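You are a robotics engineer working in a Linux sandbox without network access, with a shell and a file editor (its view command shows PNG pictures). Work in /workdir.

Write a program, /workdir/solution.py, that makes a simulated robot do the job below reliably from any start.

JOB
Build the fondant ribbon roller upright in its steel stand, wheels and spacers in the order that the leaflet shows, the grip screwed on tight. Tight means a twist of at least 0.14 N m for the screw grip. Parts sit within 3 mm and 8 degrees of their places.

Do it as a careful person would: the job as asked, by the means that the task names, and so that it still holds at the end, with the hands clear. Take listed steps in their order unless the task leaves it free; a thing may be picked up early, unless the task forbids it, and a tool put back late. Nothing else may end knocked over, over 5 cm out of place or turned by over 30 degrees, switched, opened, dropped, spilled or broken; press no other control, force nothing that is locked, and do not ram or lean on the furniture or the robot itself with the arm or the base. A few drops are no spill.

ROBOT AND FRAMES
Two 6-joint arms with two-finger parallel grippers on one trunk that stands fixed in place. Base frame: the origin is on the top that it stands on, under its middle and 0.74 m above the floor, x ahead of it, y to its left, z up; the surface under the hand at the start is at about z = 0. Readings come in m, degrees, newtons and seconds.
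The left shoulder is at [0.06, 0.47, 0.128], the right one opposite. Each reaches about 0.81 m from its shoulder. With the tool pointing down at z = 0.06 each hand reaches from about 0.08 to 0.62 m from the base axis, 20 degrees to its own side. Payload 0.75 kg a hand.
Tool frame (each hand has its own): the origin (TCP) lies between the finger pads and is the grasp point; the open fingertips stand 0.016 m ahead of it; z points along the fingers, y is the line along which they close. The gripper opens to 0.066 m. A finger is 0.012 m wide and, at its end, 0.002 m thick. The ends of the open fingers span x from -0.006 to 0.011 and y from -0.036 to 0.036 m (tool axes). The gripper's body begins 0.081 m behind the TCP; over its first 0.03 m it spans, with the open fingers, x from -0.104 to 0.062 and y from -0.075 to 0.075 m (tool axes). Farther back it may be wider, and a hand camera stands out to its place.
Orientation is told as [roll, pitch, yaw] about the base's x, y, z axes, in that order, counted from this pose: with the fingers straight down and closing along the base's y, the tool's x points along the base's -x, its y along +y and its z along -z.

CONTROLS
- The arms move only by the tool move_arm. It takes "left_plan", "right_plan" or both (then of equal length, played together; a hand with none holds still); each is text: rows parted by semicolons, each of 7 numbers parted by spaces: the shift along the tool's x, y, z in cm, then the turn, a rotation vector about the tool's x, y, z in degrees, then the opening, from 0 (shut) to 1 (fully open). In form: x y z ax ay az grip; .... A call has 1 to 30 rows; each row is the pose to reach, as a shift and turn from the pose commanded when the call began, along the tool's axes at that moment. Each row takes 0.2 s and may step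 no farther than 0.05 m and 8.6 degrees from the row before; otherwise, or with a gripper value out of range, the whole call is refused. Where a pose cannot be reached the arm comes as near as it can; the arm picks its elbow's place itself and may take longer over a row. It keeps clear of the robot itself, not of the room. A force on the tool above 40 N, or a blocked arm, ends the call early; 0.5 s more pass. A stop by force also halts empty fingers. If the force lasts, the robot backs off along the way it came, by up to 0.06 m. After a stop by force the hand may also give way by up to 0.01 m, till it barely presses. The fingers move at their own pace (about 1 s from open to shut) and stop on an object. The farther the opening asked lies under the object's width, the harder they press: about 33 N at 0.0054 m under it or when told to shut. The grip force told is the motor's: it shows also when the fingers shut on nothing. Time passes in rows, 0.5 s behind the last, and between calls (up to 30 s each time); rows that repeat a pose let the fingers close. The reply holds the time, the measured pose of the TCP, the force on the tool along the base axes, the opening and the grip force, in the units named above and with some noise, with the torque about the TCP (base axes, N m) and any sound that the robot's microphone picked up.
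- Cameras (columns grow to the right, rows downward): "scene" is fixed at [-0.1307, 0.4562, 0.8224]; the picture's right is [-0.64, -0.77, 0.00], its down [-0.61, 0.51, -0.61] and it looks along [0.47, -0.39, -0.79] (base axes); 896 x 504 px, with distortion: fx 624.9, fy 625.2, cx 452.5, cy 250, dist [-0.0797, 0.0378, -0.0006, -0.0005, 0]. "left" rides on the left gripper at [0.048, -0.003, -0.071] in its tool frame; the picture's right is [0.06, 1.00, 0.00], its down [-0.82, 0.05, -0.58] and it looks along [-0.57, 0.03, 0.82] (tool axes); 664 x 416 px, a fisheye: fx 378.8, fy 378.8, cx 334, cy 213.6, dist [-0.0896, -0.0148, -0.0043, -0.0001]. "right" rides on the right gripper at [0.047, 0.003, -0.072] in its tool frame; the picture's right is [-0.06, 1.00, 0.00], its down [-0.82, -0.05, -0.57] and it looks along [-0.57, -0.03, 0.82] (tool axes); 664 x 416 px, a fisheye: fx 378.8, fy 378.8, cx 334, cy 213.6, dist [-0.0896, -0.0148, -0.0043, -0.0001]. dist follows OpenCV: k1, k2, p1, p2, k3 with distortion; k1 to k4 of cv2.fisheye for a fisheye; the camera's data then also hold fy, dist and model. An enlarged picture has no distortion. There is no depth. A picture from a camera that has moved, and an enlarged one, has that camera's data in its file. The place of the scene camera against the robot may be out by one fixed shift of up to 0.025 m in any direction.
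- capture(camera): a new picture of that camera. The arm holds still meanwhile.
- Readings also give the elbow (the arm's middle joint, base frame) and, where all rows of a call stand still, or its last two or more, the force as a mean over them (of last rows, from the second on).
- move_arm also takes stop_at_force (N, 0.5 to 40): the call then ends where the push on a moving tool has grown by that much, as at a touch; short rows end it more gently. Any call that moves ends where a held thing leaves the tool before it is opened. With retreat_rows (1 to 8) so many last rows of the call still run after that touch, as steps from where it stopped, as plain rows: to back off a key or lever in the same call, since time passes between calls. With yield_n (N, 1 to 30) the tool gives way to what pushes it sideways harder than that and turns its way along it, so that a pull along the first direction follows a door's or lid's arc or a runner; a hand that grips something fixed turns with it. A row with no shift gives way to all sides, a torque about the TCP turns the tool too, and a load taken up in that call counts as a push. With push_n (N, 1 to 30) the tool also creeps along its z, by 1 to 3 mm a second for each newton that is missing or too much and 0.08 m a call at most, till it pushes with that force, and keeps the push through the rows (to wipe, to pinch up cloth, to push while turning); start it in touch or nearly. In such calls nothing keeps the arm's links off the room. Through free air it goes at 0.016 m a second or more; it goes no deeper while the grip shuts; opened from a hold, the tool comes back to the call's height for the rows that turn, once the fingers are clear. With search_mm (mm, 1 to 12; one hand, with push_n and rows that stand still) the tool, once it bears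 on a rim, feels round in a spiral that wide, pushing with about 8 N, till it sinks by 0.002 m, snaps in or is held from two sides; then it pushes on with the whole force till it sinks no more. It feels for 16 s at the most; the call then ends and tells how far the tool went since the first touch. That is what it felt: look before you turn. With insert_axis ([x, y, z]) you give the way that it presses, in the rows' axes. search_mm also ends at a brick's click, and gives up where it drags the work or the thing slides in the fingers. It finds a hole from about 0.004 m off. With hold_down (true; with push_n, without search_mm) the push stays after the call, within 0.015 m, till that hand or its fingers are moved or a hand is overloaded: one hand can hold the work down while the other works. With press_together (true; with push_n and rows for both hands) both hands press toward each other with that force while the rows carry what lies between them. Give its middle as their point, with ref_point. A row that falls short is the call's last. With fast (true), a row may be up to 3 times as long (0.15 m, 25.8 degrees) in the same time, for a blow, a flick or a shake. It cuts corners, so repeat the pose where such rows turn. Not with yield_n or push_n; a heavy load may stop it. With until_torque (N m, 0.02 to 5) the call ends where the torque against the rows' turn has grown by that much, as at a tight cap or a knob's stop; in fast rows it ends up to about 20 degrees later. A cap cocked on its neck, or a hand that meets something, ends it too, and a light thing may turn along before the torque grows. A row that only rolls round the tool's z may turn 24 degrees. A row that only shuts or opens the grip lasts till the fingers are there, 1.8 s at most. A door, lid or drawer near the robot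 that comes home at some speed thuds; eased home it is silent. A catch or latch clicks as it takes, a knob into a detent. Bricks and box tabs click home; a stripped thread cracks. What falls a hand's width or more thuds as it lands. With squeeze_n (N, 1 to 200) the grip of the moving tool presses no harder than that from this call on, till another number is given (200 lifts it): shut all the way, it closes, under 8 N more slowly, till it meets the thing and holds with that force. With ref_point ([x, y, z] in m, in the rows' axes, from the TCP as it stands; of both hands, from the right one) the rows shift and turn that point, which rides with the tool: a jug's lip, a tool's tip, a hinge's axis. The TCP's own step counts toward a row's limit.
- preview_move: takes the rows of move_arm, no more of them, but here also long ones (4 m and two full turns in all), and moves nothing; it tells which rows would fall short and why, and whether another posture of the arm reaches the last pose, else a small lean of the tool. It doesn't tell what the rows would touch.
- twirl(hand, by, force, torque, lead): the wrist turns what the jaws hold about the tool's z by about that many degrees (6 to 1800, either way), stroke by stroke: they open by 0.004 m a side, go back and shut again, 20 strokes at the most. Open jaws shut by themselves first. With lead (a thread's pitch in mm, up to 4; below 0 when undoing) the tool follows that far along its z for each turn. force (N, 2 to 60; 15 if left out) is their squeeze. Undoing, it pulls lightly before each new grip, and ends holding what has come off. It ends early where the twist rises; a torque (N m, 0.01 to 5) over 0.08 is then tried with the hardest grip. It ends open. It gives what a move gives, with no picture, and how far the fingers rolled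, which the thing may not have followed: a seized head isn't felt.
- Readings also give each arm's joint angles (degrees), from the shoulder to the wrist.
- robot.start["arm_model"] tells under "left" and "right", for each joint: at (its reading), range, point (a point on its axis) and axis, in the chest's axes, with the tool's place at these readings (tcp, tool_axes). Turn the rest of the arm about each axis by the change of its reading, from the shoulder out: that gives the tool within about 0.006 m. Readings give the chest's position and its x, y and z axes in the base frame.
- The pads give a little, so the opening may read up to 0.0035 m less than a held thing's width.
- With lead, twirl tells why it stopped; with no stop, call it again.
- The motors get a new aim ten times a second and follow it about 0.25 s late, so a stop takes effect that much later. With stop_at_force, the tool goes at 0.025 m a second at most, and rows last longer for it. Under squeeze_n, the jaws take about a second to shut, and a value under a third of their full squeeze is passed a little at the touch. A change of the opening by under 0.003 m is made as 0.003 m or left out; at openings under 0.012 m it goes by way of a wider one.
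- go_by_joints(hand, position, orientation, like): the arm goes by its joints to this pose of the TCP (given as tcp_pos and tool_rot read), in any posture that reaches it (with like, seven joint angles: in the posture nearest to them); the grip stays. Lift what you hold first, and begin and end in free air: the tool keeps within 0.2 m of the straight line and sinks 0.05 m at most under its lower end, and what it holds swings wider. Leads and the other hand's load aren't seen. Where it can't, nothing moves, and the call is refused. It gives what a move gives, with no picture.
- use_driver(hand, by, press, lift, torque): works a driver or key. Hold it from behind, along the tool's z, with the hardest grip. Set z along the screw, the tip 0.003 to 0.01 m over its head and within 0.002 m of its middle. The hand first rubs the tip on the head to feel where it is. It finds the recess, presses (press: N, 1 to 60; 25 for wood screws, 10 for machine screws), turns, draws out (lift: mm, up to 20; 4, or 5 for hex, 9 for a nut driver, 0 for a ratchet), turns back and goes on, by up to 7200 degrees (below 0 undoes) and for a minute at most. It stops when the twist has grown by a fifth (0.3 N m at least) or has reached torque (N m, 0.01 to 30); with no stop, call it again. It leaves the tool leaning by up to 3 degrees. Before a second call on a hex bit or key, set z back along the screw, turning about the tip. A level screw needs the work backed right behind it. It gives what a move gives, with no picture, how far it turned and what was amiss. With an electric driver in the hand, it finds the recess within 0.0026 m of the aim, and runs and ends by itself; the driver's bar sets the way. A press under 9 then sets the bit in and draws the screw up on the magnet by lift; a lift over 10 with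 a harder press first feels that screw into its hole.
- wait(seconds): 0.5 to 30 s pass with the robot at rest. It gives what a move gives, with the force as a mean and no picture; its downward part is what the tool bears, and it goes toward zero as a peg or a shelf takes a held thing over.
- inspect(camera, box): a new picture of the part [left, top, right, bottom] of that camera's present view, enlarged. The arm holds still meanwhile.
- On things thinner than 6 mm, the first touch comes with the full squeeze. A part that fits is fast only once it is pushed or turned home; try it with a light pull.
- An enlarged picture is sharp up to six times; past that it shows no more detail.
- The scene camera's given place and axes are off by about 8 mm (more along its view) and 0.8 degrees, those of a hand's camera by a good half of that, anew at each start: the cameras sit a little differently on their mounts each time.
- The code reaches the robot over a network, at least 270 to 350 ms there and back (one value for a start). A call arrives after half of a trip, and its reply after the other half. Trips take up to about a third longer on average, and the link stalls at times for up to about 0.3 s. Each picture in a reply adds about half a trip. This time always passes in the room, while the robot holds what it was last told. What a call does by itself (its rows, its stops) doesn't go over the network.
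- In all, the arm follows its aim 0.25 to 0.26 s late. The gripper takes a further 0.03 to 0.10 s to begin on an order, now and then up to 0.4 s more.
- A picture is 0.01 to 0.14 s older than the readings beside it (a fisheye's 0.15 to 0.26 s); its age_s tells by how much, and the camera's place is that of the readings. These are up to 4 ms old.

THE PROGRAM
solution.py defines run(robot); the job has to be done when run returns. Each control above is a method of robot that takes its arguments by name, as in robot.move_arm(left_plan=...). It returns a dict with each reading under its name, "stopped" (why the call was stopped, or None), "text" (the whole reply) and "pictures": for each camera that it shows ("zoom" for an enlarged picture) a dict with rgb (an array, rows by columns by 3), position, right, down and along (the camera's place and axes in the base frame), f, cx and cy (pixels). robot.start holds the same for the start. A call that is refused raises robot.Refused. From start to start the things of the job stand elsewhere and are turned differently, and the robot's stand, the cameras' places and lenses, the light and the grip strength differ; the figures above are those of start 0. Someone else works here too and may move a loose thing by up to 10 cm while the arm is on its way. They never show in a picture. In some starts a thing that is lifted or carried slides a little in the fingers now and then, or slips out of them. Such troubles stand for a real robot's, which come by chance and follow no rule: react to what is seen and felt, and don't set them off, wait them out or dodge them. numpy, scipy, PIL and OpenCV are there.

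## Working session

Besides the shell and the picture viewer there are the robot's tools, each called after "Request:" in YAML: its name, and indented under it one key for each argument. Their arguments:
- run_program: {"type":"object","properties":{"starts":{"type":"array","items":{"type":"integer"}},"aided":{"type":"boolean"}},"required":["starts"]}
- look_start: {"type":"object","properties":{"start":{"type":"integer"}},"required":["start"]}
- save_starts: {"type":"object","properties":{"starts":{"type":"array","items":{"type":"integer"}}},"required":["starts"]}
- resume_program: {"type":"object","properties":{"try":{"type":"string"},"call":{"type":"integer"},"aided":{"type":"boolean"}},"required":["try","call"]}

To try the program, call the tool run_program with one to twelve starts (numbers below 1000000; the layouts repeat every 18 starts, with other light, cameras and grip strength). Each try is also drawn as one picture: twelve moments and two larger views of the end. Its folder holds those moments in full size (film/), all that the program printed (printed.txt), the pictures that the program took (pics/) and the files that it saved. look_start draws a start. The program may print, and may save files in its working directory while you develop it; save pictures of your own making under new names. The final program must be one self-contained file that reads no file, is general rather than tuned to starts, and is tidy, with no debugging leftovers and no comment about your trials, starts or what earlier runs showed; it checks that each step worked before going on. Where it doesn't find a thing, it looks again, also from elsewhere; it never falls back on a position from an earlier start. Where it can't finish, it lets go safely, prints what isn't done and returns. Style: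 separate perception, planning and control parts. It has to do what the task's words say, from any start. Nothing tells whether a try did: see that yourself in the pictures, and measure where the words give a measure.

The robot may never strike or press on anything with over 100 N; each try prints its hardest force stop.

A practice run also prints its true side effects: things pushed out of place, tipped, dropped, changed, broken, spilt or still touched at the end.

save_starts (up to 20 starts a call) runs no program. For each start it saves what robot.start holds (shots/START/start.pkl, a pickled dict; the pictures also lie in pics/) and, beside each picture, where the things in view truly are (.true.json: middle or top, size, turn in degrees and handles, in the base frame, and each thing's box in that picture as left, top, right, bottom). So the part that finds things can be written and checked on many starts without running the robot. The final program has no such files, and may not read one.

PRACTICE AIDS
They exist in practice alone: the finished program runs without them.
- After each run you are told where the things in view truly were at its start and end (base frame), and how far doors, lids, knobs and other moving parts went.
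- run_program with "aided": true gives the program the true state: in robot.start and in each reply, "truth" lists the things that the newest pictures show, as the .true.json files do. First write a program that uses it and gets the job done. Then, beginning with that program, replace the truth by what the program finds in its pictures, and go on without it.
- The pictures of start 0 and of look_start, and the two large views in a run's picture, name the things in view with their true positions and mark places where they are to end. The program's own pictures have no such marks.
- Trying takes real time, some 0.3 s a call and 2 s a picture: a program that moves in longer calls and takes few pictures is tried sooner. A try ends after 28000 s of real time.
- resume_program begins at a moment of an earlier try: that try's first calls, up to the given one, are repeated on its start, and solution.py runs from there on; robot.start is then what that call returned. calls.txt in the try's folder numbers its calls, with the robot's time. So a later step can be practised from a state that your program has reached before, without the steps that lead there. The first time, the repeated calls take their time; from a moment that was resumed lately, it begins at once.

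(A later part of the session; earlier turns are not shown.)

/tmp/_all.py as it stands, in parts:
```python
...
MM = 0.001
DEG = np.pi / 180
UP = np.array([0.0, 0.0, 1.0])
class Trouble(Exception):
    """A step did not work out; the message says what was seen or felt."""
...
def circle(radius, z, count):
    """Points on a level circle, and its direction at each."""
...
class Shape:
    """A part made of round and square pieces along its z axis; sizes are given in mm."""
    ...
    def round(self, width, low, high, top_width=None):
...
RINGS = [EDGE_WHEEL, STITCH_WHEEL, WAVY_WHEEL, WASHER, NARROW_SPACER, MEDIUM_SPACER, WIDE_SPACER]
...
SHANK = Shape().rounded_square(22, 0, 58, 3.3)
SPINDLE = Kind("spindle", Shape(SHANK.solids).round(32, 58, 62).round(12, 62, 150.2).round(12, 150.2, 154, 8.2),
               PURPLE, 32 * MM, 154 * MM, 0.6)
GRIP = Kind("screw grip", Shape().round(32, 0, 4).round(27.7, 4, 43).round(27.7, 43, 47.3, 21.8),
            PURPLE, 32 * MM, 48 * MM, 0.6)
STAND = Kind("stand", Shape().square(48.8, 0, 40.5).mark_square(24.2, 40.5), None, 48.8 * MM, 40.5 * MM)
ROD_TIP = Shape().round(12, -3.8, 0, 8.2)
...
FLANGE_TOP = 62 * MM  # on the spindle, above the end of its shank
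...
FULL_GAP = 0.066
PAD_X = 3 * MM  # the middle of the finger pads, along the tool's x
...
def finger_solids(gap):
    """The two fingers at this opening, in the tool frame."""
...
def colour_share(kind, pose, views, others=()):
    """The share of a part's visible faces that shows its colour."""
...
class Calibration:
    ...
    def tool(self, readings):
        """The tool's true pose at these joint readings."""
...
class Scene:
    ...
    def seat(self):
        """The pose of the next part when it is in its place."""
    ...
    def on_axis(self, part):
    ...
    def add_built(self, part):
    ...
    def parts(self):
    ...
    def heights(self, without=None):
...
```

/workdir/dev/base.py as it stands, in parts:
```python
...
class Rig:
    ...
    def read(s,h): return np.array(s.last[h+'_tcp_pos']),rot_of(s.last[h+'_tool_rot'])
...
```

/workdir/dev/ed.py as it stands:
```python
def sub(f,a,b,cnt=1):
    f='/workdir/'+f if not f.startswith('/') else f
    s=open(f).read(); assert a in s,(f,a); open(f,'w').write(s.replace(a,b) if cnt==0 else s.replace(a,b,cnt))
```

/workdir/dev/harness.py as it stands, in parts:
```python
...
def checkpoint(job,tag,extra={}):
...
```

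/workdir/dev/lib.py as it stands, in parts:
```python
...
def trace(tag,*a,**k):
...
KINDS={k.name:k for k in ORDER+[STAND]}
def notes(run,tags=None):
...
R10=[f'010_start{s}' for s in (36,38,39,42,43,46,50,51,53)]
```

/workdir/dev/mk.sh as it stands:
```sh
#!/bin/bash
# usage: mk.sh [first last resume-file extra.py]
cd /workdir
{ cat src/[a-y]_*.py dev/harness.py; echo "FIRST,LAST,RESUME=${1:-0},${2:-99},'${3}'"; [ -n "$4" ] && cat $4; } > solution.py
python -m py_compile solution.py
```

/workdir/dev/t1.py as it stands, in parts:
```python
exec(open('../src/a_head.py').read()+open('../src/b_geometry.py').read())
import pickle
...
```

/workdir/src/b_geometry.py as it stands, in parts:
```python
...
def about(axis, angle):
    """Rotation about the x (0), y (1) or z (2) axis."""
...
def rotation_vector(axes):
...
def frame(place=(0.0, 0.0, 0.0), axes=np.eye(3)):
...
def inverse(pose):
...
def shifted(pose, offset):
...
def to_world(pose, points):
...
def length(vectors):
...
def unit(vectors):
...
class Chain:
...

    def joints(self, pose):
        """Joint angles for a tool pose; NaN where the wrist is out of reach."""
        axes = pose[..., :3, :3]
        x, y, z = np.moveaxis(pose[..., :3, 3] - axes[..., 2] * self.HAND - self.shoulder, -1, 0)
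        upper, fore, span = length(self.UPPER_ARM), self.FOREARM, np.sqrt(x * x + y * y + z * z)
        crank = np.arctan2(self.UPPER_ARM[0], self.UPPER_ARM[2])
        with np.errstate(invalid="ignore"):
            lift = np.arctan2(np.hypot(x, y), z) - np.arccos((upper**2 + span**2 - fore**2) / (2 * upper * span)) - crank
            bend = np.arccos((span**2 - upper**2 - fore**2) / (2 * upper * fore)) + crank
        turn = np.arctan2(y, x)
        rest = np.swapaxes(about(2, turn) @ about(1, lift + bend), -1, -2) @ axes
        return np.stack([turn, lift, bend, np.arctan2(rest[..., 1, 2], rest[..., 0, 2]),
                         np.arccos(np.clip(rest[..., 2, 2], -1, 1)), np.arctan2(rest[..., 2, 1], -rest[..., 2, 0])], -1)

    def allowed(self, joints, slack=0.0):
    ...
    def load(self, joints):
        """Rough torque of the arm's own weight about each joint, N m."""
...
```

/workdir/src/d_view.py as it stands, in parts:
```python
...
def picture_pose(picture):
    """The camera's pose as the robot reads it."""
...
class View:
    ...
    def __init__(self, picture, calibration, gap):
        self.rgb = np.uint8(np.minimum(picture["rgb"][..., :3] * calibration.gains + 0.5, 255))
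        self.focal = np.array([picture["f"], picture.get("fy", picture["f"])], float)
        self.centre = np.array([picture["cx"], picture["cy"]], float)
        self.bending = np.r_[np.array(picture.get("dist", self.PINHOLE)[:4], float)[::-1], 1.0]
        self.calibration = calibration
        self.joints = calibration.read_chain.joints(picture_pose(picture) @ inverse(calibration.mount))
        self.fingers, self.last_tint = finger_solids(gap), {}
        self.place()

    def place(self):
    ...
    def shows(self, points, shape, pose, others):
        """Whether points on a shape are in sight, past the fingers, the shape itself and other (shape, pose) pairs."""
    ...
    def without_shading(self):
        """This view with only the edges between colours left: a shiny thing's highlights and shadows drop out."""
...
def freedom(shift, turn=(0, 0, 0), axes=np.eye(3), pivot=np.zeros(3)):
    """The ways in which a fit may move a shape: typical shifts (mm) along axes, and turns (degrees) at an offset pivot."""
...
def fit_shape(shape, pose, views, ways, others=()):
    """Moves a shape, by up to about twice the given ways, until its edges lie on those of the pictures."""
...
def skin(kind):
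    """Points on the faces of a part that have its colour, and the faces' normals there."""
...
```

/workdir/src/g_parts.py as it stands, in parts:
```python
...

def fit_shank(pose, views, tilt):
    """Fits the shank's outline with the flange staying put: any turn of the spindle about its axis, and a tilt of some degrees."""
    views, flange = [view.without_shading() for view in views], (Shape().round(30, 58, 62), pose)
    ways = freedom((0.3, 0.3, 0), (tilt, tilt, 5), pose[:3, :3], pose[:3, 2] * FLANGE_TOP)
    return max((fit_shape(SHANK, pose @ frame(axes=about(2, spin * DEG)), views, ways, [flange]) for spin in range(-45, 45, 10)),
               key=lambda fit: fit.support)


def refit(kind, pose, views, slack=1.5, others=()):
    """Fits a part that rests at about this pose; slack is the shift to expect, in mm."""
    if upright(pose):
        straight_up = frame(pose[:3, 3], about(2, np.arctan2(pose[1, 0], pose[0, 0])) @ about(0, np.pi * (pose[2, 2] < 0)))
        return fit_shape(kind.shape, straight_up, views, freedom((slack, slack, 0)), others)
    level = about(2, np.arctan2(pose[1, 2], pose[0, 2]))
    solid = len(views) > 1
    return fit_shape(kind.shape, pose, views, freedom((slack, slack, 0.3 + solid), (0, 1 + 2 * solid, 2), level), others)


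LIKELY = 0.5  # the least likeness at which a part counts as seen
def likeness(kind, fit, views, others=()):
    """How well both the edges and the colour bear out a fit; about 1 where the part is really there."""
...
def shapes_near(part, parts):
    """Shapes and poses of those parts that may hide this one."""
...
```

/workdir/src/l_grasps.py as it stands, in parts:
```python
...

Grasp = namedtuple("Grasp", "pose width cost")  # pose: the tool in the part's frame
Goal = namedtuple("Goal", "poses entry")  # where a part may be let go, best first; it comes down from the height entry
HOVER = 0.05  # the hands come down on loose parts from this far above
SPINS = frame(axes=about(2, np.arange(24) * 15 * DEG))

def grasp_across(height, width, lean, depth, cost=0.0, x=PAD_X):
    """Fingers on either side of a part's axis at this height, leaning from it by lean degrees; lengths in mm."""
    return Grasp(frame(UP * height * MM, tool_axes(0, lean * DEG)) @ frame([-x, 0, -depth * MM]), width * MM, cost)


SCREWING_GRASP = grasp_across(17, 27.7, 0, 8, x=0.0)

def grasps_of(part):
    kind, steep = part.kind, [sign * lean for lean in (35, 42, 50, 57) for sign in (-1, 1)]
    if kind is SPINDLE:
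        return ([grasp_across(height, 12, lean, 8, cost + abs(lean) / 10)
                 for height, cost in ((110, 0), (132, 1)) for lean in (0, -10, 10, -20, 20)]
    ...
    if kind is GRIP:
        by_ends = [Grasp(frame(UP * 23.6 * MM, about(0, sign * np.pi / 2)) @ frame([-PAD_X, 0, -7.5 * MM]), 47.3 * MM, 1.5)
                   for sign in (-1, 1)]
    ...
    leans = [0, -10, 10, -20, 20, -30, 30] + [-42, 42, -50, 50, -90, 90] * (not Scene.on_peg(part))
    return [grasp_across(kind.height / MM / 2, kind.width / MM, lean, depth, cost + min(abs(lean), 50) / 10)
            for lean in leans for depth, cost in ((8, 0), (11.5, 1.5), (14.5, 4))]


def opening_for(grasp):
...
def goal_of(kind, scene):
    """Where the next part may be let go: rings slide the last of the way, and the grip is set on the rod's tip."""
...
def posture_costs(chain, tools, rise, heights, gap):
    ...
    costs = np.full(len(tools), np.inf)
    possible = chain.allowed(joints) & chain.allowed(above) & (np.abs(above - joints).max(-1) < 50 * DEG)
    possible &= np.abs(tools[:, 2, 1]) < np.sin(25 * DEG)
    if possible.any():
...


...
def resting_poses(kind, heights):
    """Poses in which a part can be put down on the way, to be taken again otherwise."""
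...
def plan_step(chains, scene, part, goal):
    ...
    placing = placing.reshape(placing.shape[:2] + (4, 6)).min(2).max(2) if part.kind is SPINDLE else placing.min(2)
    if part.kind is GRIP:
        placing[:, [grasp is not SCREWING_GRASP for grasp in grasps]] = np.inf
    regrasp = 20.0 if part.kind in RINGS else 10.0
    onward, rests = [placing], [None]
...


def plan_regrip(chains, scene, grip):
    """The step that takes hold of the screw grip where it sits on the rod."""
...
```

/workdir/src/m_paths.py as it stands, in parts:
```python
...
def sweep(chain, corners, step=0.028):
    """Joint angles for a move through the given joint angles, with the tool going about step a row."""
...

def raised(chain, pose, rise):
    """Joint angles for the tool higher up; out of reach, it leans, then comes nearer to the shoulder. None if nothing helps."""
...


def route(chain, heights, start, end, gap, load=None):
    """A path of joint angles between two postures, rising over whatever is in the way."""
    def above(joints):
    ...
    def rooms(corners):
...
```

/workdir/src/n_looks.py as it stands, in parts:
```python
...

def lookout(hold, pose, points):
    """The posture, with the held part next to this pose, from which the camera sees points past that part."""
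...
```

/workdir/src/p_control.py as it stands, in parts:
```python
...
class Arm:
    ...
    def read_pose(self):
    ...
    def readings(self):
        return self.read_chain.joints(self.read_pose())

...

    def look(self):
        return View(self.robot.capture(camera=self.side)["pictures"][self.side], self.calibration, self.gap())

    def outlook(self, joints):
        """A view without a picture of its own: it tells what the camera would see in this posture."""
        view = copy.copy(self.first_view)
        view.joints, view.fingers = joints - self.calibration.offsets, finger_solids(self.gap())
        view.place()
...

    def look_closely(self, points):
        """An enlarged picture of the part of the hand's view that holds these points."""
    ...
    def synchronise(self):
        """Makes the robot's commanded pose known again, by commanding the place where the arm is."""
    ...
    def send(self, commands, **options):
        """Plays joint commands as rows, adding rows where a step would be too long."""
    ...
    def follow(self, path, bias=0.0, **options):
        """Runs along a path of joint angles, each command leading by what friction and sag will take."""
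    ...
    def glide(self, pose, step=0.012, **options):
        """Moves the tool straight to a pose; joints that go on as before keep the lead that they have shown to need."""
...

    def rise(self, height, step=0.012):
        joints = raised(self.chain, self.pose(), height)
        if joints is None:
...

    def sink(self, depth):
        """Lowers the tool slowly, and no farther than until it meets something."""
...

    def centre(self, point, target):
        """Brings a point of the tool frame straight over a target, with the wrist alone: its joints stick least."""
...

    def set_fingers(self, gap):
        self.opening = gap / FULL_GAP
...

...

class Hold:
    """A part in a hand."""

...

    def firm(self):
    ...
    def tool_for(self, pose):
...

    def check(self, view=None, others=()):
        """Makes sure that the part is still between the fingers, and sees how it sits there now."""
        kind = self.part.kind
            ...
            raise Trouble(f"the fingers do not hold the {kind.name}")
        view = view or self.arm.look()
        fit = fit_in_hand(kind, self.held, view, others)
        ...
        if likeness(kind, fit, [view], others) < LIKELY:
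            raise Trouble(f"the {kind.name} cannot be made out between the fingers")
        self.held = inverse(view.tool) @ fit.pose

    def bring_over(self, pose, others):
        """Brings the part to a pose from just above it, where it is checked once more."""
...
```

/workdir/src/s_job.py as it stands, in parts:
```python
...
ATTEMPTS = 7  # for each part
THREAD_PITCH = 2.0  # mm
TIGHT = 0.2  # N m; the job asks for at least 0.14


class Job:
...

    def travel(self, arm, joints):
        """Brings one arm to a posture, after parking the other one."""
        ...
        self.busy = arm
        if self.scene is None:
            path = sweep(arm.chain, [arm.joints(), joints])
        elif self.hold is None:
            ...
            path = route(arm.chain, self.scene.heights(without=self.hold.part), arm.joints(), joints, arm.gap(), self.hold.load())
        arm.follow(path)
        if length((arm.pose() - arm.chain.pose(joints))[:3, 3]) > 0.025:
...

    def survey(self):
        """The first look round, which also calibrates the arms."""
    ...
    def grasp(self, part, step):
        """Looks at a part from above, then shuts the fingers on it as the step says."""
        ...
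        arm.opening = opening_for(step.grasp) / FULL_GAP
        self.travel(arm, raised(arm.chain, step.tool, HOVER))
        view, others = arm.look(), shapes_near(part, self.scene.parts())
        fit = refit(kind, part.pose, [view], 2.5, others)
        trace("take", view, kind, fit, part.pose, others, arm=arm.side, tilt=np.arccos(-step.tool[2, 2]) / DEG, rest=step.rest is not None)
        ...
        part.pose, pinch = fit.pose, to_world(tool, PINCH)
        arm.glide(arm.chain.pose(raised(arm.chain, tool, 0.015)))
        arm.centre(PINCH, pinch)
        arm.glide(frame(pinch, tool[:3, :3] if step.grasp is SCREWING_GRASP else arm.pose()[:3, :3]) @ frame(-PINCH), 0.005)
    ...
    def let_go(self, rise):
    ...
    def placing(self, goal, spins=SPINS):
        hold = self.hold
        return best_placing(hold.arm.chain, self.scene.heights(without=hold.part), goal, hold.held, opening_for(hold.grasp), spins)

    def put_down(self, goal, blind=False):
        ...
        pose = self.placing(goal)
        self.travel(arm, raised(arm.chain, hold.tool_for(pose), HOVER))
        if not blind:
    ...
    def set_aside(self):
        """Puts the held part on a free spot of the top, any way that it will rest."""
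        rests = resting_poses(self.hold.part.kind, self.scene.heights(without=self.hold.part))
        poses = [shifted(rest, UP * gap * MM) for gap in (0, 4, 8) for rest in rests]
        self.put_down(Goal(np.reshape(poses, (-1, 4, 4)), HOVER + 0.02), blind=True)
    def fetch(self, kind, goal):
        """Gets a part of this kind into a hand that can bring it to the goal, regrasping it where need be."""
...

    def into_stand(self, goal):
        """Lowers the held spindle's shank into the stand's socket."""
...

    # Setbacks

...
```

View /tmp/m.png

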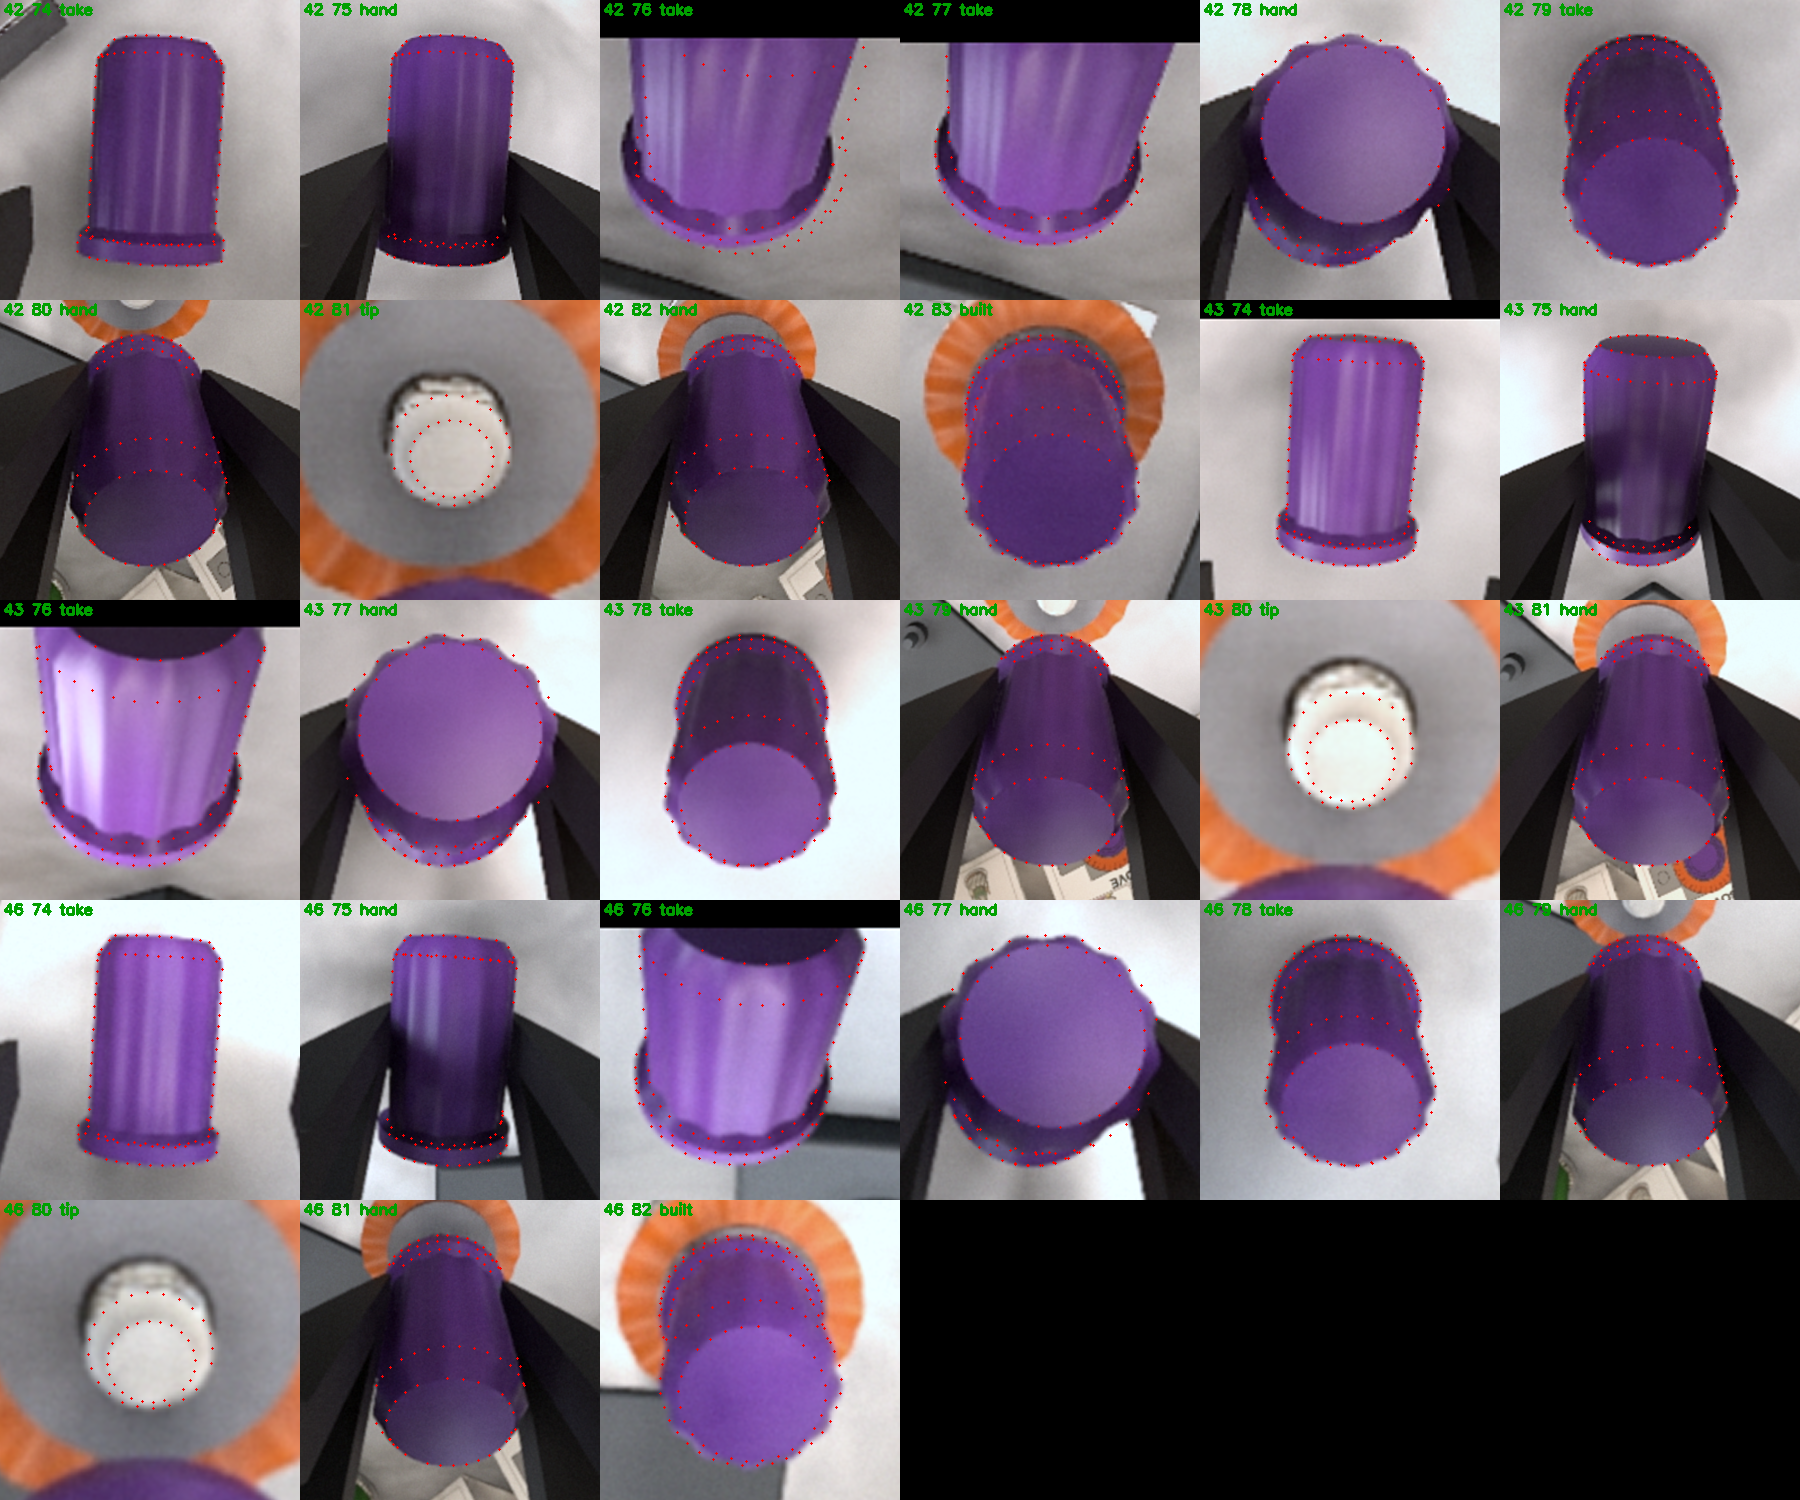

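```bash
cd /workdir; export OMP_NUM_THREADS=1 OPENBLAS_NUM_THREADS=1; cat > /tmp/e.py <<'E'
exec(open('/workdir/dev/ed.py').read())
def between(f,a,b,new):
    f='/workdir/'+f; s=open(f).read(); i=s.index(a); j=s.index(b,i) if b else len(s); open(f,'w').write(s[:i]+new+s[j:])
# geometry
sub('src/b_geometry.py','''    def joints(self, pose):
        """Joint angles for a tool pose; NaN where the wrist is out of reach."""''','''    def joints(self, pose, stretch=False):
        """Joint angles for a tool pose; where the wrist is out of reach, NaN or those of the stretched arm."""''')
sub('src/b_geometry.py','''        crank = np.arctan2(''','''        span = np.minimum(span, upper + fore - 1e-6) if stretch else span
        crank = np.arctan2(''')
sub('src/p_control.py','self.read_chain.joints(self.read_pose())','self.read_chain.joints(self.read_pose(), stretch=True)')
sub('src/d_view.py','picture_pose(picture) @ inverse(calibration.mount))','picture_pose(picture) @ inverse(calibration.mount), stretch=True)')
# paths
sub('src/m_paths.py','def raised(chain, pose, rise):','def raised(chain, pose, rise, slack=0.0):')
sub('src/m_paths.py','chain.allowed(joints) &','chain.allowed(joints, slack) &')
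sub('src/p_control.py','raised(self.chain, self.pose(), height)','raised(self.chain, self.pose(), height, slack=8 * DEG)')
sub('src/m_paths.py','''def raised(''','''def helix(chain, start, axis, angle, pitch, step):
    """Joint angles for screwing the tool down, clockwise from above, about the z axis of a pose; about step a row."""
    angles = np.linspace(0, angle, int(abs(angle) / step) + 2)[1:]
    return chain.joints(axis @ frame(np.outer(-angles / (2 * np.pi) * pitch, UP), about(2, -angles)) @ inverse(axis) @ start)


def raised(''')
# grasps
sub('src/l_grasps.py','''Grasp = namedtuple("Grasp", "pose width cost")  # pose: the tool in the part's frame''','''Grasp = namedtuple("Grasp", "pose width cost final")  # pose: the tool in the part's frame; final: fit for mounting it''')
sub('src/l_grasps.py','''cost=0.0, x=PAD_X):''','''cost=0.0, final=False, x=PAD_X):''')
sub('src/l_grasps.py','''width * MM, cost)


SCREWING_GRASP = grasp_across(17, 27.7, 0, 8, x=0.0)''','''width * MM, cost, final)


SCREWING_GRASP = grasp_across(17, 27.7, 0, 8, final=True, x=0.0)''')
sub('src/l_grasps.py','''[grasp_across(height, 12, lean, 8, cost + abs(lean) / 10)''','''[grasp_across(height, 12, lean, 8, cost + abs(lean) / 10, final=lean == 0)''')
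sub('src/l_grasps.py','''47.3 * MM, 1.5)''','''47.3 * MM, 1.5, False)''')
sub('src/l_grasps.py','''cost + min(abs(lean), 50) / 10)''','''cost + min(abs(lean), 50) / 10, final=True)''')
sub('src/l_grasps.py','''    if part.kind is GRIP:
        placing[:, [grasp is not SCREWING_GRASP for grasp in grasps]] = np.inf
''','''    placing[:, [not grasp.final for grasp in grasps]] = np.inf
''')
between('src/n_looks.py','def lookout',None,'''def lookout(arm, heights, tool, rises, points, hold=None):
    """The posture, a little above and beside a tool pose, from which the camera sees points best, past a held part."""
    ahead, options = unit(tool[:3, 0] * [1, 1, 0]), []
    for rise, aside in itertools.product(rises, np.arange(-15, 16) * 4 * MM):
        joints = raised(arm.chain, shifted(tool, ahead * aside), rise)
        if joints is not None:
            view = arm.outlook(joints)
            seen = view.shows(points, Shape(), tool, [(hold.part.kind.shape, view.tool @ hold.held)] if hold else [])
            cramped = np.min(heights.rooms(arm.chain, joints[None], arm.width(), hold and hold.load())) < 4 * MM
            options.append((min(seen.mean(), 0.92) - 3 * np.hypot(rise, aside) - cramped, joints))
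    if not options:
        raise Trouble(f"the {arm.side} arm cannot reach over the place")
    return max(options, key=lambda option: option[0])[1]


''')
# control
sub('src/p_control.py','''    def look(self):''','''    def width(self):
        """How far apart the fingers may be during the next move."""
        return max(self.gap(), self.opening * FULL_GAP)

    def look(self):''')
sub('src/p_control.py','''joints - self.calibration.offsets, finger_solids(self.gap())''','''joints - self.calibration.offsets, finger_solids(self.width())''')
between('src/p_control.py','    def set_fingers','class Hold','''    def feel_for_hole(self):
        """Lets the robot feel round for a hole under the held part, and push the part in."""
        with contextlib.suppress(Stopped):
            self.send([self.command] * 2, push_n=6, search_mm=4, insert_axis=(-UP @ self.read_pose()[:3, :3]).tolist())
            self.synchronise()

    def screw(self, axis, spin, pitch=0.0, step=8 * DEG, **options):
        """Turns the tool about the z axis of a pose until its last joint stands at spin; tells whether the twist stopped it."""
        try:
            self.follow(helix(self.chain, self.pose(), axis, spin - self.joints()[5], pitch, step), **options)
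        except Stopped as stop:
            if "torque" not in str(stop):
                raise
            return True
        return False

    def set_fingers(self, gap, squeeze=200):
        self.opening = gap / FULL_GAP
        self.send([self.command] * 2, squeeze_n=squeeze)


''')
between('src/p_control.py','    def bring_over',None,'''    def check_shank(self, points):
        """Sees in an enlarged picture, which shows the given points too, how the held spindle's shank is turned."""
        view = self.arm.look_closely(np.vstack([points, to_world(self.pose(), circle(0.018, FLANGE_TOP, 8)[0])]))
        fit = fit_shank(view.tool @ self.held, view)
        trace("shank", view, SHANK, fit, view.tool @ self.held, [(SPINDLE.shape.__class__().round(30, 58, 62), fit.pose)])
        if fit.support < 0.3:
            raise Trouble("the spindle's shank cannot be made out")
        self.held = inverse(view.tool) @ fit.pose
        return view

    def bring_over(self, pose, check=True):
        """Brings the part to a pose from just above it, where it may be checked once more."""
        self.arm.glide(shifted(self.tool_for(pose), UP * 6 * MM), 0.008)
        if check:
            self.check()
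        self.arm.glide(self.tool_for(pose), 0.004)
        self.arm.centre(self.held[:3, 3], pose[:3, 3])
        trace("over", miss=(self.pose()[:3, 3] - pose[:3, 3]) / MM, turn=rotation_vector((self.pose() @ inverse(pose))[:3, :3]) / DEG)


''')
sub('src/p_control.py','''    def check(self, view=None, others=()):
        """Makes sure that the part is still between the fingers, and sees how it sits there now."""''','''    def check(self, others=()):
        """Makes sure that the part is still between the fingers, and sees how it sits there now; returns the view."""''')
sub('src/p_control.py','view = view or self.arm.look()','view = self.arm.look()')
sub('src/p_control.py','''between the fingers")
        self.held = inverse(view.tool) @ fit.pose
''','''between the fingers")
        self.held = inverse(view.tool) @ fit.pose
        return view
''')
between('src/g_parts.py','def fit_shank','def refit','''def fit_shank(pose, view):
    """Fits the shank's outline with the flange staying put: any turn of the spindle about its axis, and a small tilt."""
    view, flange = view.without_shading(), (Shape().round(30, 58, 62), pose)
    ways = freedom((0.3, 0.3, 0), (2.5, 2.5, 5), pose[:3, :3], pose[:3, 2] * FLANGE_TOP)
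    return max((fit_shape(SHANK, pose @ frame(axes=about(2, spin * DEG)), [view], ways, [flange]) for spin in range(-45, 45, 10)),
               key=lambda fit: fit.support)


''')
# job
sub('src/s_job.py','''THREAD_PITCH = 2.0  # mm
TIGHT = 0.2  # N m; the job asks for at least 0.14
''','''THREAD_PITCH = 2 * MM
STROKE = 115 * DEG  # while screwing, the last joint goes from minus this to plus this
SNUG, TIGHT = 0.08, 0.22  # N m; the job asks for at least 0.14
''')
between('src/s_job.py','        if self.scene is None:\n            path','        arm.follow(path)','''        if np.abs(joints - arm.joints()).max() < DEG:
            return
        if self.scene is None:
            path = sweep(arm.chain, [arm.joints(), joints])
        else:
            path = route(arm.chain, self.heights(), arm.joints(), joints, arm.width(), self.hold and self.hold.load())
''')
sub('src/s_job.py','''    def travel(self''','''    def heights(self):
        return self.scene.heights(without=self.hold and self.hold.part)

    def travel(self''')
sub('src/s_job.py','''self.scene.heights(without=hold.part), goal''','''self.heights(), goal''')
sub('src/s_job.py','''self.scene.heights(without=self.hold.part))''','''self.heights())''')
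sub('src/s_job.py','''    def survey(self):''','''    def look_at(self, part, arm, tool, rise):
        """A view of a part from about this far above a tool pose."""
        self.travel(arm, lookout(arm, self.heights(), tool, [rise], to_world(part.pose, skin(part.kind)[0][::5])))
        return arm.look()

    def survey(self):''')
sub('src/s_job.py','''        self.travel(arm, raised(arm.chain, step.tool, HOVER))
        view, others = arm.look(), shapes_near(part, self.scene.parts())
''','''        view, others = self.look_at(part, arm, step.tool, HOVER), shapes_near(part, self.scene.parts())
''')
sub('src/s_job.py','''        arm.glide(arm.chain.pose(raised(arm.chain, tool, 0.015)))
''','''        if length((arm.pose() - tool)[:2, 3]) > 0.012:
            self.travel(arm, arm.above(tool, HOVER))
        arm.glide(arm.chain.pose(arm.above(tool, 0.015)))
''')
sub('src/s_job.py','raised(arm.chain, hold.tool_for(pose), HOVER)','arm.above(hold.tool_for(pose), HOVER)')
between('src/p_control.py','    def rise(self','    def sink','''    def above(self, pose, height):
        joints = raised(self.chain, pose, height, slack=8 * DEG)
        if joints is None:
            raise Trouble(f"the {self.side} hand cannot get high enough")
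        return joints

    def rise(self, height, step=0.012):
        self.glide(self.chain.pose(self.above(self.pose(), height)), step)

''')
between('src/s_job.py','    def into_stand','    # Setbacks','''    def look_past(self, pose, points):
        """Brings the held part near a pose, so that the camera sees points beyond it; checks the part and returns the view."""
        hold = self.hold
        self.travel(hold.arm, lookout(hold.arm, self.heights(), hold.tool_for(pose), (0.015, 0.03, 0.05), points, hold))
        return hold.check()

    def into_stand(self, goal):
        """Lowers the held spindle's shank into the stand's socket."""
        hold, arm, stand = self.hold, self.hold.arm, self.scene.stand
        rim = to_world(stand.pose, circle(0.03, STAND.height, 12)[0])
        for _ in range(2):  # the first look tells how to turn the wrist
            pose = self.placing(goal, SPINS[::6])
            over = frame(np.r_[pose[:2, 3], STAND.height + 6 * MM], pose[:3, :3])
            self.look_past(over, rim)
            view = hold.check_shank(rim)
        fit = fit_shape(STAND.shape, stand.pose, [view], freedom((1.5, 1.5, 0), (0, 0, 1)), [(SPINDLE.shape, hold.pose())])
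        trace("stand", view, STAND, fit, stand.pose)
        hold.bring_over(fit.pose @ inverse(stand.pose) @ over, check=False)
        arm.sink(hold.pose()[2, 3] - pose[2, 3])
        if hold.pose()[2, 3] > STAND.height - 0.012:
            trace("rim", miss=(hold.pose() - pose)[:3, 3] / MM)
            arm.feel_for_hole()
        hold.check(others=[(STAND.shape, stand.pose)])
        trace("in", miss=(hold.pose() - pose)[:3, 3] / MM)
        if hold.pose()[2, 3] > STAND.height - 0.012:
            raise Trouble("the spindle did not go into the socket")

    def over_rod(self, goal):
        """Brings the held part's hole to just over the rod's tip; returns the pose at which to let go."""
        hold, tip, axes = self.hold, self.scene.tip(), self.placing(goal)[:3, :3]
        view = self.look_past(frame(tip + UP * 5 * MM, axes), tip + circle(9 * MM, -2 * MM, 12)[0])
        pose = self.placing(Goal(frame(goal.poses[:, :3, 3], axes), goal.entry), SPINS[:1])
        fit = fit_shape(ROD_TIP, frame(tip), [view], freedom((2, 2, 0)), [(hold.part.kind.shape, view.tool @ hold.held)])
        trace("tip", view, ROD_TIP, fit, frame(tip))
        hold.bring_over(frame(fit.pose[:3, 3] + UP * 5 * MM, axes))
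        return pose

    def onto_rod(self, goal):
        """Lowers the held ring along the rod."""
        hold, scene = self.hold, self.scene
        pose = self.over_rod(goal)
        for _ in range(3):
            hold.arm.sink(hold.pose()[2, 3] - pose[2, 3])
            hold.check(others=[(SPINDLE.shape, scene.axis)])
            offset = hold.pose()[:3, 3] - scene.tip()
            trace("in", miss=(hold.pose() - pose)[:3, 3] / MM, drop=(pose - scene.seat())[2, 3] / MM)
            if offset[2] > -4 * MM or length(offset[:2]) > 7 * MM:
                raise Trouble(f"the {hold.part.kind.name} did not go onto the rod")
            if hold.pose()[2, 3] - pose[2, 3] < 0.012:
                return

    def confirm(self, part, arm, least):
        """Takes the hand up and sees that the part lies in its place."""
        scene = self.scene
        self.let_go(scene.tip()[2] + 0.045 + 0.03 * (part.kind is GRIP) - arm.pose()[2, 3])
        part.pose, others = scene.seat(), [(other.kind.shape, other.pose) for other in scene.built[:1] or [scene.stand]]
        view = self.look_at(part, arm, arm.pose(), 0.0)
        fit = fit_shape(part.kind.shape, part.pose, [view], freedom((1.5, 1.5, 2)), others)
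        trace("built", view, part.kind, fit, part.pose, others)
        if likeness(part.kind, fit, [view], others) < least or (fit.pose - part.pose)[2, 3] > 4 * MM:
            raise Trouble(f"the {part.kind.name} is not seen in its place")
        scene.add_built(part)

    def mount(self, kind):
        """Brings the spindle or a ring to its place."""
        goal = goal_of(kind, self.scene)
        if self.hold is None:
            self.fetch(kind, goal)
        (self.into_stand if kind is SPINDLE else self.onto_rod)(goal)
        self.confirm(self.hold.part, self.hold.arm, LIKELY / 2)  # it has just been seen going in

    def screw_down(self):
        """Turns the grip, stroke by stroke with a light squeeze, until it bites; then tightens it with the full one."""
        hold, arm = self.hold, self.hold.arm
        arm.screw(hold.pose(), -STROKE)
        arm.glide(shifted(arm.pose(), -UP * MM))
        axis = frame(np.r_[self.scene.axis[:2, 3], hold.pose()[2, 3]])
        start = np.r_[arm.chain.joints(axis @ SCREWING_GRASP.pose)[:5], -STROKE]
        for _ in range(16):
            snug = arm.screw(hold.pose(), STROKE, THREAD_PITCH, until_torque=SNUG)
            trace("stroke", snug=snug, spin=arm.joints()[5] / DEG, at=(hold.pose() - self.scene.seat())[:3, 3] / MM, f=arm.reply[arm.side + "_contact_force"], t=arm.reply[arm.side + "_torque"], gap=arm.gap())
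            arm.set_fingers(opening_for(hold.grasp))
            arm.follow(sweep(arm.chain, [arm.joints(), start], 0.042))
            arm.set_fingers(0.0, squeeze=200 if snug else 15)
            hold.held = inverse(SCREWING_GRASP.pose)
            if not hold.firm():
                raise Trouble("the fingers did not get the screw grip")
            if snug:
                tight = arm.screw(hold.pose(), -STROKE / 2, step=1.5 * DEG, until_torque=TIGHT)
                trace("tighten", tight=tight, spin=arm.joints()[5] / DEG)
                if tight:
                    return
        raise Trouble("the screw grip does not come tight")

    def screw_on_grip(self):
        scene, goal = self.scene, goal_of(GRIP, self.scene)
        started = [part for part in scene.loose if scene.on_axis(part)]
        if self.hold is None and started:
            self.grasp(started[0], plan_regrip(self.chains, scene, started[0]))
        else:
            if self.hold is None:
                self.fetch(GRIP, goal)
            pose = self.over_rod(goal)
            checkpoint(self, "over")
            self.hold.arm.glide(shifted(self.hold.arm.pose(), UP * ((pose - self.hold.pose())[2, 3] - MM)), 0.002)
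            trace("in", miss=(self.hold.pose() - pose)[:3, 3] / MM, force=self.hold.arm.reply[self.hold.arm.side + "_contact_force"])
        self.screw_down()
        checkpoint(self, "twirled")
        self.confirm(self.hold.part, self.hold.arm, LIKELY)

''')
E
python /tmp/e.py; cat > dev/t36.py <<'E'
exec(open('/workdir/dev/ck.py').read())
job=load('/workdir/runs/010_start53/ck_135_trouble.pkl')[0]; h=job.hold
H=job.heights(); rests=resting_poses(h.part.kind,H); print(len(rests),[r[:2,3] for r in rests], h.arm.side, h.held)
for gap in (0,4,8,12,16):
    poses=np.array([shifted(r,UP*gap*MM) for r in rests])[:,None]@SPINS; T=(poses@inverse(h.held)).reshape(-1,4,4); q=h.arm.chain.joints(T); ok=h.arm.chain.allowed(q)
    f,b=H.rooms(h.arm.chain,q[ok],opening_for(h.grasp)); print(gap,ok.sum(),f.max(),b.max())
E
sed -i 's/Grasp = namedtuple("Grasp", "pose width cost final")/Grasp = namedtuple("Grasp", "pose width cost final", defaults=[False])/; s/47.3 \* MM, 1.5, False)/47.3 * MM, 1.5)/' src/l_grasps.py; python dev/t36.py
```

```text
14 [array([ 0.06, -0.24]), array([ 0.06, -0.18]), array([0.06, 0.18]), array([0.06, 0.12]), array([0.1 , 0.08]), array([ 0.06, -0.12]), array([ 0.1 , -0.28]), array([0.1 , 0.24]), array([0.16, 0.08]), array([ 0.1 , -0.04]), array([ 0.12, -0.22]), array([0.12, 0.3 ]), array([0.1 , 0.02]), array([0.42, 0.36])] left [[ 0.    0.98 -0.18  0.  ]
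 [ 1.   -0.    0.   -0.  ]
 [ 0.   -0.18 -0.98  0.01]
 [ 0.    0.    0.    1.  ]]
0 215 -0.001 0.028
4 215 -0.001 0.028
8 215 -0.001 0.028
12 215 0.002 0.028
16 215 0.007 0.028
```

```bash
cd /workdir; export OMP_NUM_THREADS=1 OPENBLAS_NUM_THREADS=1; cat > /tmp/e.py <<'E'
exec(open('/workdir/dev/ed.py').read())
sub('src/s_job.py','for gap in (0, 4, 8) for','for gap in range(0, 20, 4) for')
sub('src/s_job.py','''        """Takes the hand up and sees that the part lies in its place."""
        scene = self.scene
        self.let_go(scene.tip()[2] + 0.045 + 0.03 * (part.kind is GRIP) - arm.pose()[2, 3])
''','''        """Sees that a part lies in its place, with at least this likeness."""
        scene = self.scene
''')
sub('src/s_job.py','''        (self.into_stand if kind is SPINDLE else self.onto_rod)(goal)
        self.confirm(self.hold.part, self.hold.arm, LIKELY / 2)  # it has just been seen going in''','''        part, arm = self.hold.part, self.hold.arm
        (self.into_stand if kind is SPINDLE else self.onto_rod)(goal)
        self.let_go(self.scene.tip()[2] + 0.045 - arm.pose()[2, 3])
        self.confirm(part, arm, LIKELY / 2)  # it has just been seen going in''')
sub('src/s_job.py','''        self.screw_down()
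        checkpoint(self, "twirled")
        self.confirm(self.hold.part, self.hold.arm, LIKELY)''','''        grip, arm = self.hold.part, self.hold.arm
        grip.pose = frame(np.r_[scene.axis[:2, 3], self.hold.pose()[2, 3]])
        try:
            self.screw_down()
        finally:
            self.let_go(HOVER)
        self.confirm(grip, arm, LIKELY)''')
sub('src/s_job.py','''        axis = frame(np.r_[self.scene.axis[:2, 3], hold.pose()[2, 3]])
        start = np.r_[arm.chain.joints(axis @ SCREWING_GRASP.pose)[:5], -STROKE]''','''        start = np.r_[arm.chain.joints(hold.part.pose @ SCREWING_GRASP.pose, stretch=True)[:5], -STROKE]''')
E
python /tmp/e.py; bash dev/mk.sh; python dev/undef.py solution.py | grep -v "unused local"; (python dev/t18.py 0 & python dev/t18.py 1; wait) | cut -c1-330
```

```text
unused globals {'_os', 'yaw', 'run'}
unused methods ['persistent_id', 'persistent_load']
007_start27 13 [0.3  0.12] L0°[7,28]|L0°[7,28]|L0°[4,28]|L0°[4,28]|L0°[7,28]|L0°[7,28]|L0°[7,28]|L0°[7,20]|L0°[7,28]|L10°[4,28]|L0°[4,28]|L0°[7,28]|L35°[4,20]→(0.12,0.12,up) L0°[4,28] 29s
008_start18 13 [0.3  0.07] L0°[7,28]|L0°[7,28]|L0°[4,28]|R20°[4,28]|L0°[7,28]|L0°[7,28]|L0°[7,28]|R20°[7,28]|L0°[4,28]|R20°[7,28]|L0°[4,28]|L10°[7,20]|R17°[4,10]→(0.08,-0.16,lie) R43°[4,20]→(0.20,0.04,up) L0°[4,20] 38s
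008_start19 13 [0.34 0.07] L0°[7,28]|L0°[7,28]|L0°[4,28]|L30°[7,28]|L0°[7,28]|L10°[4,28]|L0°[7,28]|L30°[7,28]|L0°[4,28]|R20°[7,28]|L0°[7,28]|R20°[7,28]|L17°[4,28]→(0.08,0.24,lie) L43°[4,20]→(0.16,-0.04,up) L0°[4,28] 40s
008_start21 13 [0.34 0.07] L0°[7,28]|L0°[7,28]|L0°[4,28]|L10°[7,28]|L0°[7,28]|L0°[7,28]|L0°[7,28]|L10°[7,28]|L0°[4,28]|L20°[7,28]|L0°[4,28]|L0°[4,28]|R22°[2,20]→(0.16,0.10,lie) L51°[4,20]→(0.14,0.20,up) L0°[4,28] 36s
008_start22 13 [0.35 0.12] L0°[4,28]|L0°[7,28]|L0°[7,28]|L0°[7,28]|L0°[7,28]|L0°[7,28]|L0°[7,28]|L0°[7,28]|L0°[4,28]|L10°[4,28]|L0°[7,28]|L0°[7,28]|L25°[4,10]→(0.18,0.12,up) L0°[4,28] 26s
008_start23 13 [0.35 0.07] L0°[7,28]|L0°[4,28]|L0°[4,28]|L20°[4,28]|L0°[7,28]|L0°[7,28]|L0°[7,28]|L20°[7,28]|L0°[4,28]|L20°[4,28]|L0°[7,28]|L0°[7,28]|L27°[0,20]→(0.20,0.06,up) L0°[4,28] 27s
008_start24 13 [0.29 0.12] R42°[2,20]→(0.16,0.12,up) L0°[7,28]|L0°[4,28]|L0°[4,28]|L0°[7,20]|L0°[7,28]|L0°[7,28]|L0°[7,28]|L0°[7,28]|L0°[4,28]|L10°[4,28]|L0°[4,28]|L10°[4,20]|L16°[4,14]→(0.14,0.06,lie) L51°[4,20]→(0.12,0.20,up) L0°[4,28] 39s
008_start26 13 [0.3  0.02] L35°[2,28]→(0.18,0.02,up) L0°[7,28]|R10°[7,28]|L0°[7,20]|R10°[7,28]|L0°[7,28]|R10°[7,28]|L0°[7,28]|R10°[7,28]|L0°[7,28]|R10°[4,28]|L0°[4,28]|L10°[7,28]|R3°[4,28]→(0.08,-0.24,lie) R43°[4,20]→(0.06,0.12,up) L0°[4,20] 37s
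008_start29 13 [ 0.35 -0.13] R0°[7,28]|R0°[7,28]|R0°[7,28]|R0°[7,28]|R10°[7,28]|R0°[4,20]|R30°[7,28]|R0°[7,28]|R0°[4,28]|R0°[7,28]|R20°[4,28]|R0°[7,28]|R38°[2,28]→(0.12,0.08,up) R0°[4,28] 25s
008_start30 13 [ 0.29 -0.03] R20°[4,28]→(0.06,-0.20,up) R0°[7,28]|R0°[4,28]|R0°[7,28]|R0°[7,28]|L10°[7,28]|R0°[7,20]|L10°[7,28]|R0°[7,28]|L10°[4,20]|R0°[7,28]|L10°[4,28]|R0°[7,28]|R4°[4,14]→(0.06,-0.28,lie) R36°[4,28]→(0.06,-0.20,up) R0°[4,28] 41s
008_start31 13 [ 0.3  -0.03] L0°[7,28]→(0.20,-0.04,up) R0°[7,28]|R0°[7,28]|L10°[4,28]|R0°[4,20]|L10°[7,28]|R0°[7,28]|L10°[7,28]|R0°[7,20]|L10°[7,28]|R0°[7,28]|L10°[4,28]|R0°[7,28]|R43°[0,20]→(0.06,-0.20,up) R0°[4,28] 58s
008_start33 13 [0.3  0.02] L0°[7,28]|R10°[7,28]|L0°[4,28]|R10°[7,28]|L0°[7,28]|R10°[7,28]|L0°[7,28]|R10°[7,28]|L0°[4,28]|R10°[7,28]|L0°[7,28]|R10°[7,28]|R3°[4,20]→(0.08,-0.20,lie) R43°[4,20]→(0.06,0.20,up) L0°[4,28] 60s
008_start45 13 [0.3  0.12] L0°[7,28]|L0°[7,28]|L0°[4,28]|L10°[7,28]|L0°[7,28]|L0°[7,28]|L0°[7,28]|L0°[7,20]|L0°[4,28]|L10°[7,28]|L0°[7,28]|L0°[7,28]|L51°[4,14]→(0.06,0.24,up) L0°[4,28] 49s
```

```bash
cd /workdir; export OMP_NUM_THREADS=1 OPENBLAS_NUM_THREADS=1; cat > dev/t37.py <<'E'
exec(open('/workdir/dev/lib.py').read())
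from collections import defaultdict
D=defaultdict(list)
for r in R10[int(sys.argv[1])::2]:
    for n in notes(r,['take','hand','built']):
        if n['zoom']: continue
        k=KINDS[n['kind']]; v=n['view'](); onrod=k in RINGS and (n['tag']=='built' or n['pose'][2,3]<.15 and n['tag']=='hand' and 0)
        st=[m for m in notes(r,['stand'])][0]['pose'] if 0 else None
        oth=[(SPINDLE.shape,frame(n['pose'][:3,3]*[1,1,0]+UP*.008))] if k in RINGS and (n['tag']=='built' or n['tag']=='hand' and n['pose'][2,3]<.158) else []
        f=fit_shape(k.shape,n['pose'],[v],freedom((.3,.3,.3)),oth); D[n['tag'],k.name].append((likeness(k,f,[v],oth),f.support/k.clarity,colour_share(k,f.pose,[v],oth)))
pickle.dump(dict(D),open(f'/tmp/lk{sys.argv[1]}.pkl','wb'))
E
python dev/t37.py 0 & python dev/t37.py 1; wait; python - <<'E'
import pickle,numpy as np
A=[pickle.load(open(f'/tmp/lk{i}.pkl','rb')) for i in (0,1)]
for k in sorted(set(A[0])|set(A[1])):
    x=np.array(A[0].get(k,[])+A[1].get(k,[])); print(k,len(x),'lk',np.sort(x[:,0])[:3].round(2),np.median(x[:,0]).round(2),'edge min',x[:,1].min().round(2),'col min',x[:,2].min().round(2))
E
```

```text
('built', 'edge wheel') 7 lk [0.4  0.59 0.62] 0.68 edge min 0.4 col min 1.0
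('built', 'medium spacer') 4 lk [0.88 0.91 0.99] 0.95 edge min 0.93 col min 0.66
('built', 'narrow spacer') 7 lk [0.85 0.92 0.99] 1.01 edge min 0.92 col min 0.64
('built', 'screw grip') 2 lk [0.59 0.6 ] 0.6 edge min 0.59 col min 0.87
('built', 'spindle') 5 lk [0.   0.68 0.78] 0.78 edge min 0.68 col min 0.0
('built', 'stitch wheel') 7 lk [0.58 0.69 0.7 ] 0.7 edge min 0.58 col min 0.99
('built', 'washer') 7 lk [0.87 0.89 0.92] 0.98 edge min 0.87 col min 0.81
('built', 'wavy wheel') 3 lk [1.05 1.07 1.08] 1.07 edge min 1.05 col min 0.98
('built', 'wide spacer') 3 lk [0.96 0.97 1.04] 0.97 edge min 0.96 col min 0.77
('hand', 'edge wheel') 21 lk [0.73 0.76 0.79] 0.91 edge min 0.73 col min 0.99
('hand', 'medium spacer') 15 lk [0.72 0.77 0.79] 0.84 edge min 0.72 col min 0.78
('hand', 'narrow spacer') 21 lk [0.61 0.61 0.66] 0.76 edge min 0.61 col min 0.89
('hand', 'screw grip') 12 lk [0.57 0.64 0.65] 0.71 edge min 0.57 col min 0.8
('hand', 'spindle') 105 lk [0.75 0.77 0.84] 1.02 edge min 0.75 col min 0.74
('hand', 'stitch wheel') 21 lk [0.66 0.68 0.72] 0.81 edge min 0.66 col min 0.97
('hand', 'washer') 30 lk [0.65 0.65 0.68] 0.78 edge min 0.65 col min 0.91
('hand', 'wavy wheel') 9 lk [0.87 0.87 0.91] 0.92 edge min 0.87 col min 0.99
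('hand', 'wide spacer') 9 lk [0.76 0.81 0.82] 0.95 edge min 0.76 col min 0.88
('take', 'edge wheel') 7 lk [0.77 0.91 0.94] 0.98 edge min 0.77 col min 1.0
('take', 'medium spacer') 9 lk [0.36 0.38 0.39] 0.4 edge min 0.36 col min 1.0
('take', 'narrow spacer') 7 lk [0.88 0.92 0.92] 1.07 edge min 0.88 col min 1.0
('take', 'screw grip') 10 lk [0.32 0.69 0.74] 0.83 edge min 0.32 col min 0.87
('take', 'spindle') 17 lk [0.55 0.69 0.71] 0.77 edge min 0.55 col min 0.79
('take', 'stitch wheel') 7 lk [0.64 0.74 0.85] 0.89 edge min 0.64 col min 0.97
('take', 'washer') 8 lk [0.89 0.97 1.02] 1.03 edge min 0.89 col min 0.99
('take', 'wavy wheel') 3 lk [0.92 0.95 1.09] 0.95 edge min 0.92 col min 1.0
('take', 'wide spacer') 3 lk [0.72 0.78 0.89] 0.78 edge min 0.72 col min 0.93
```

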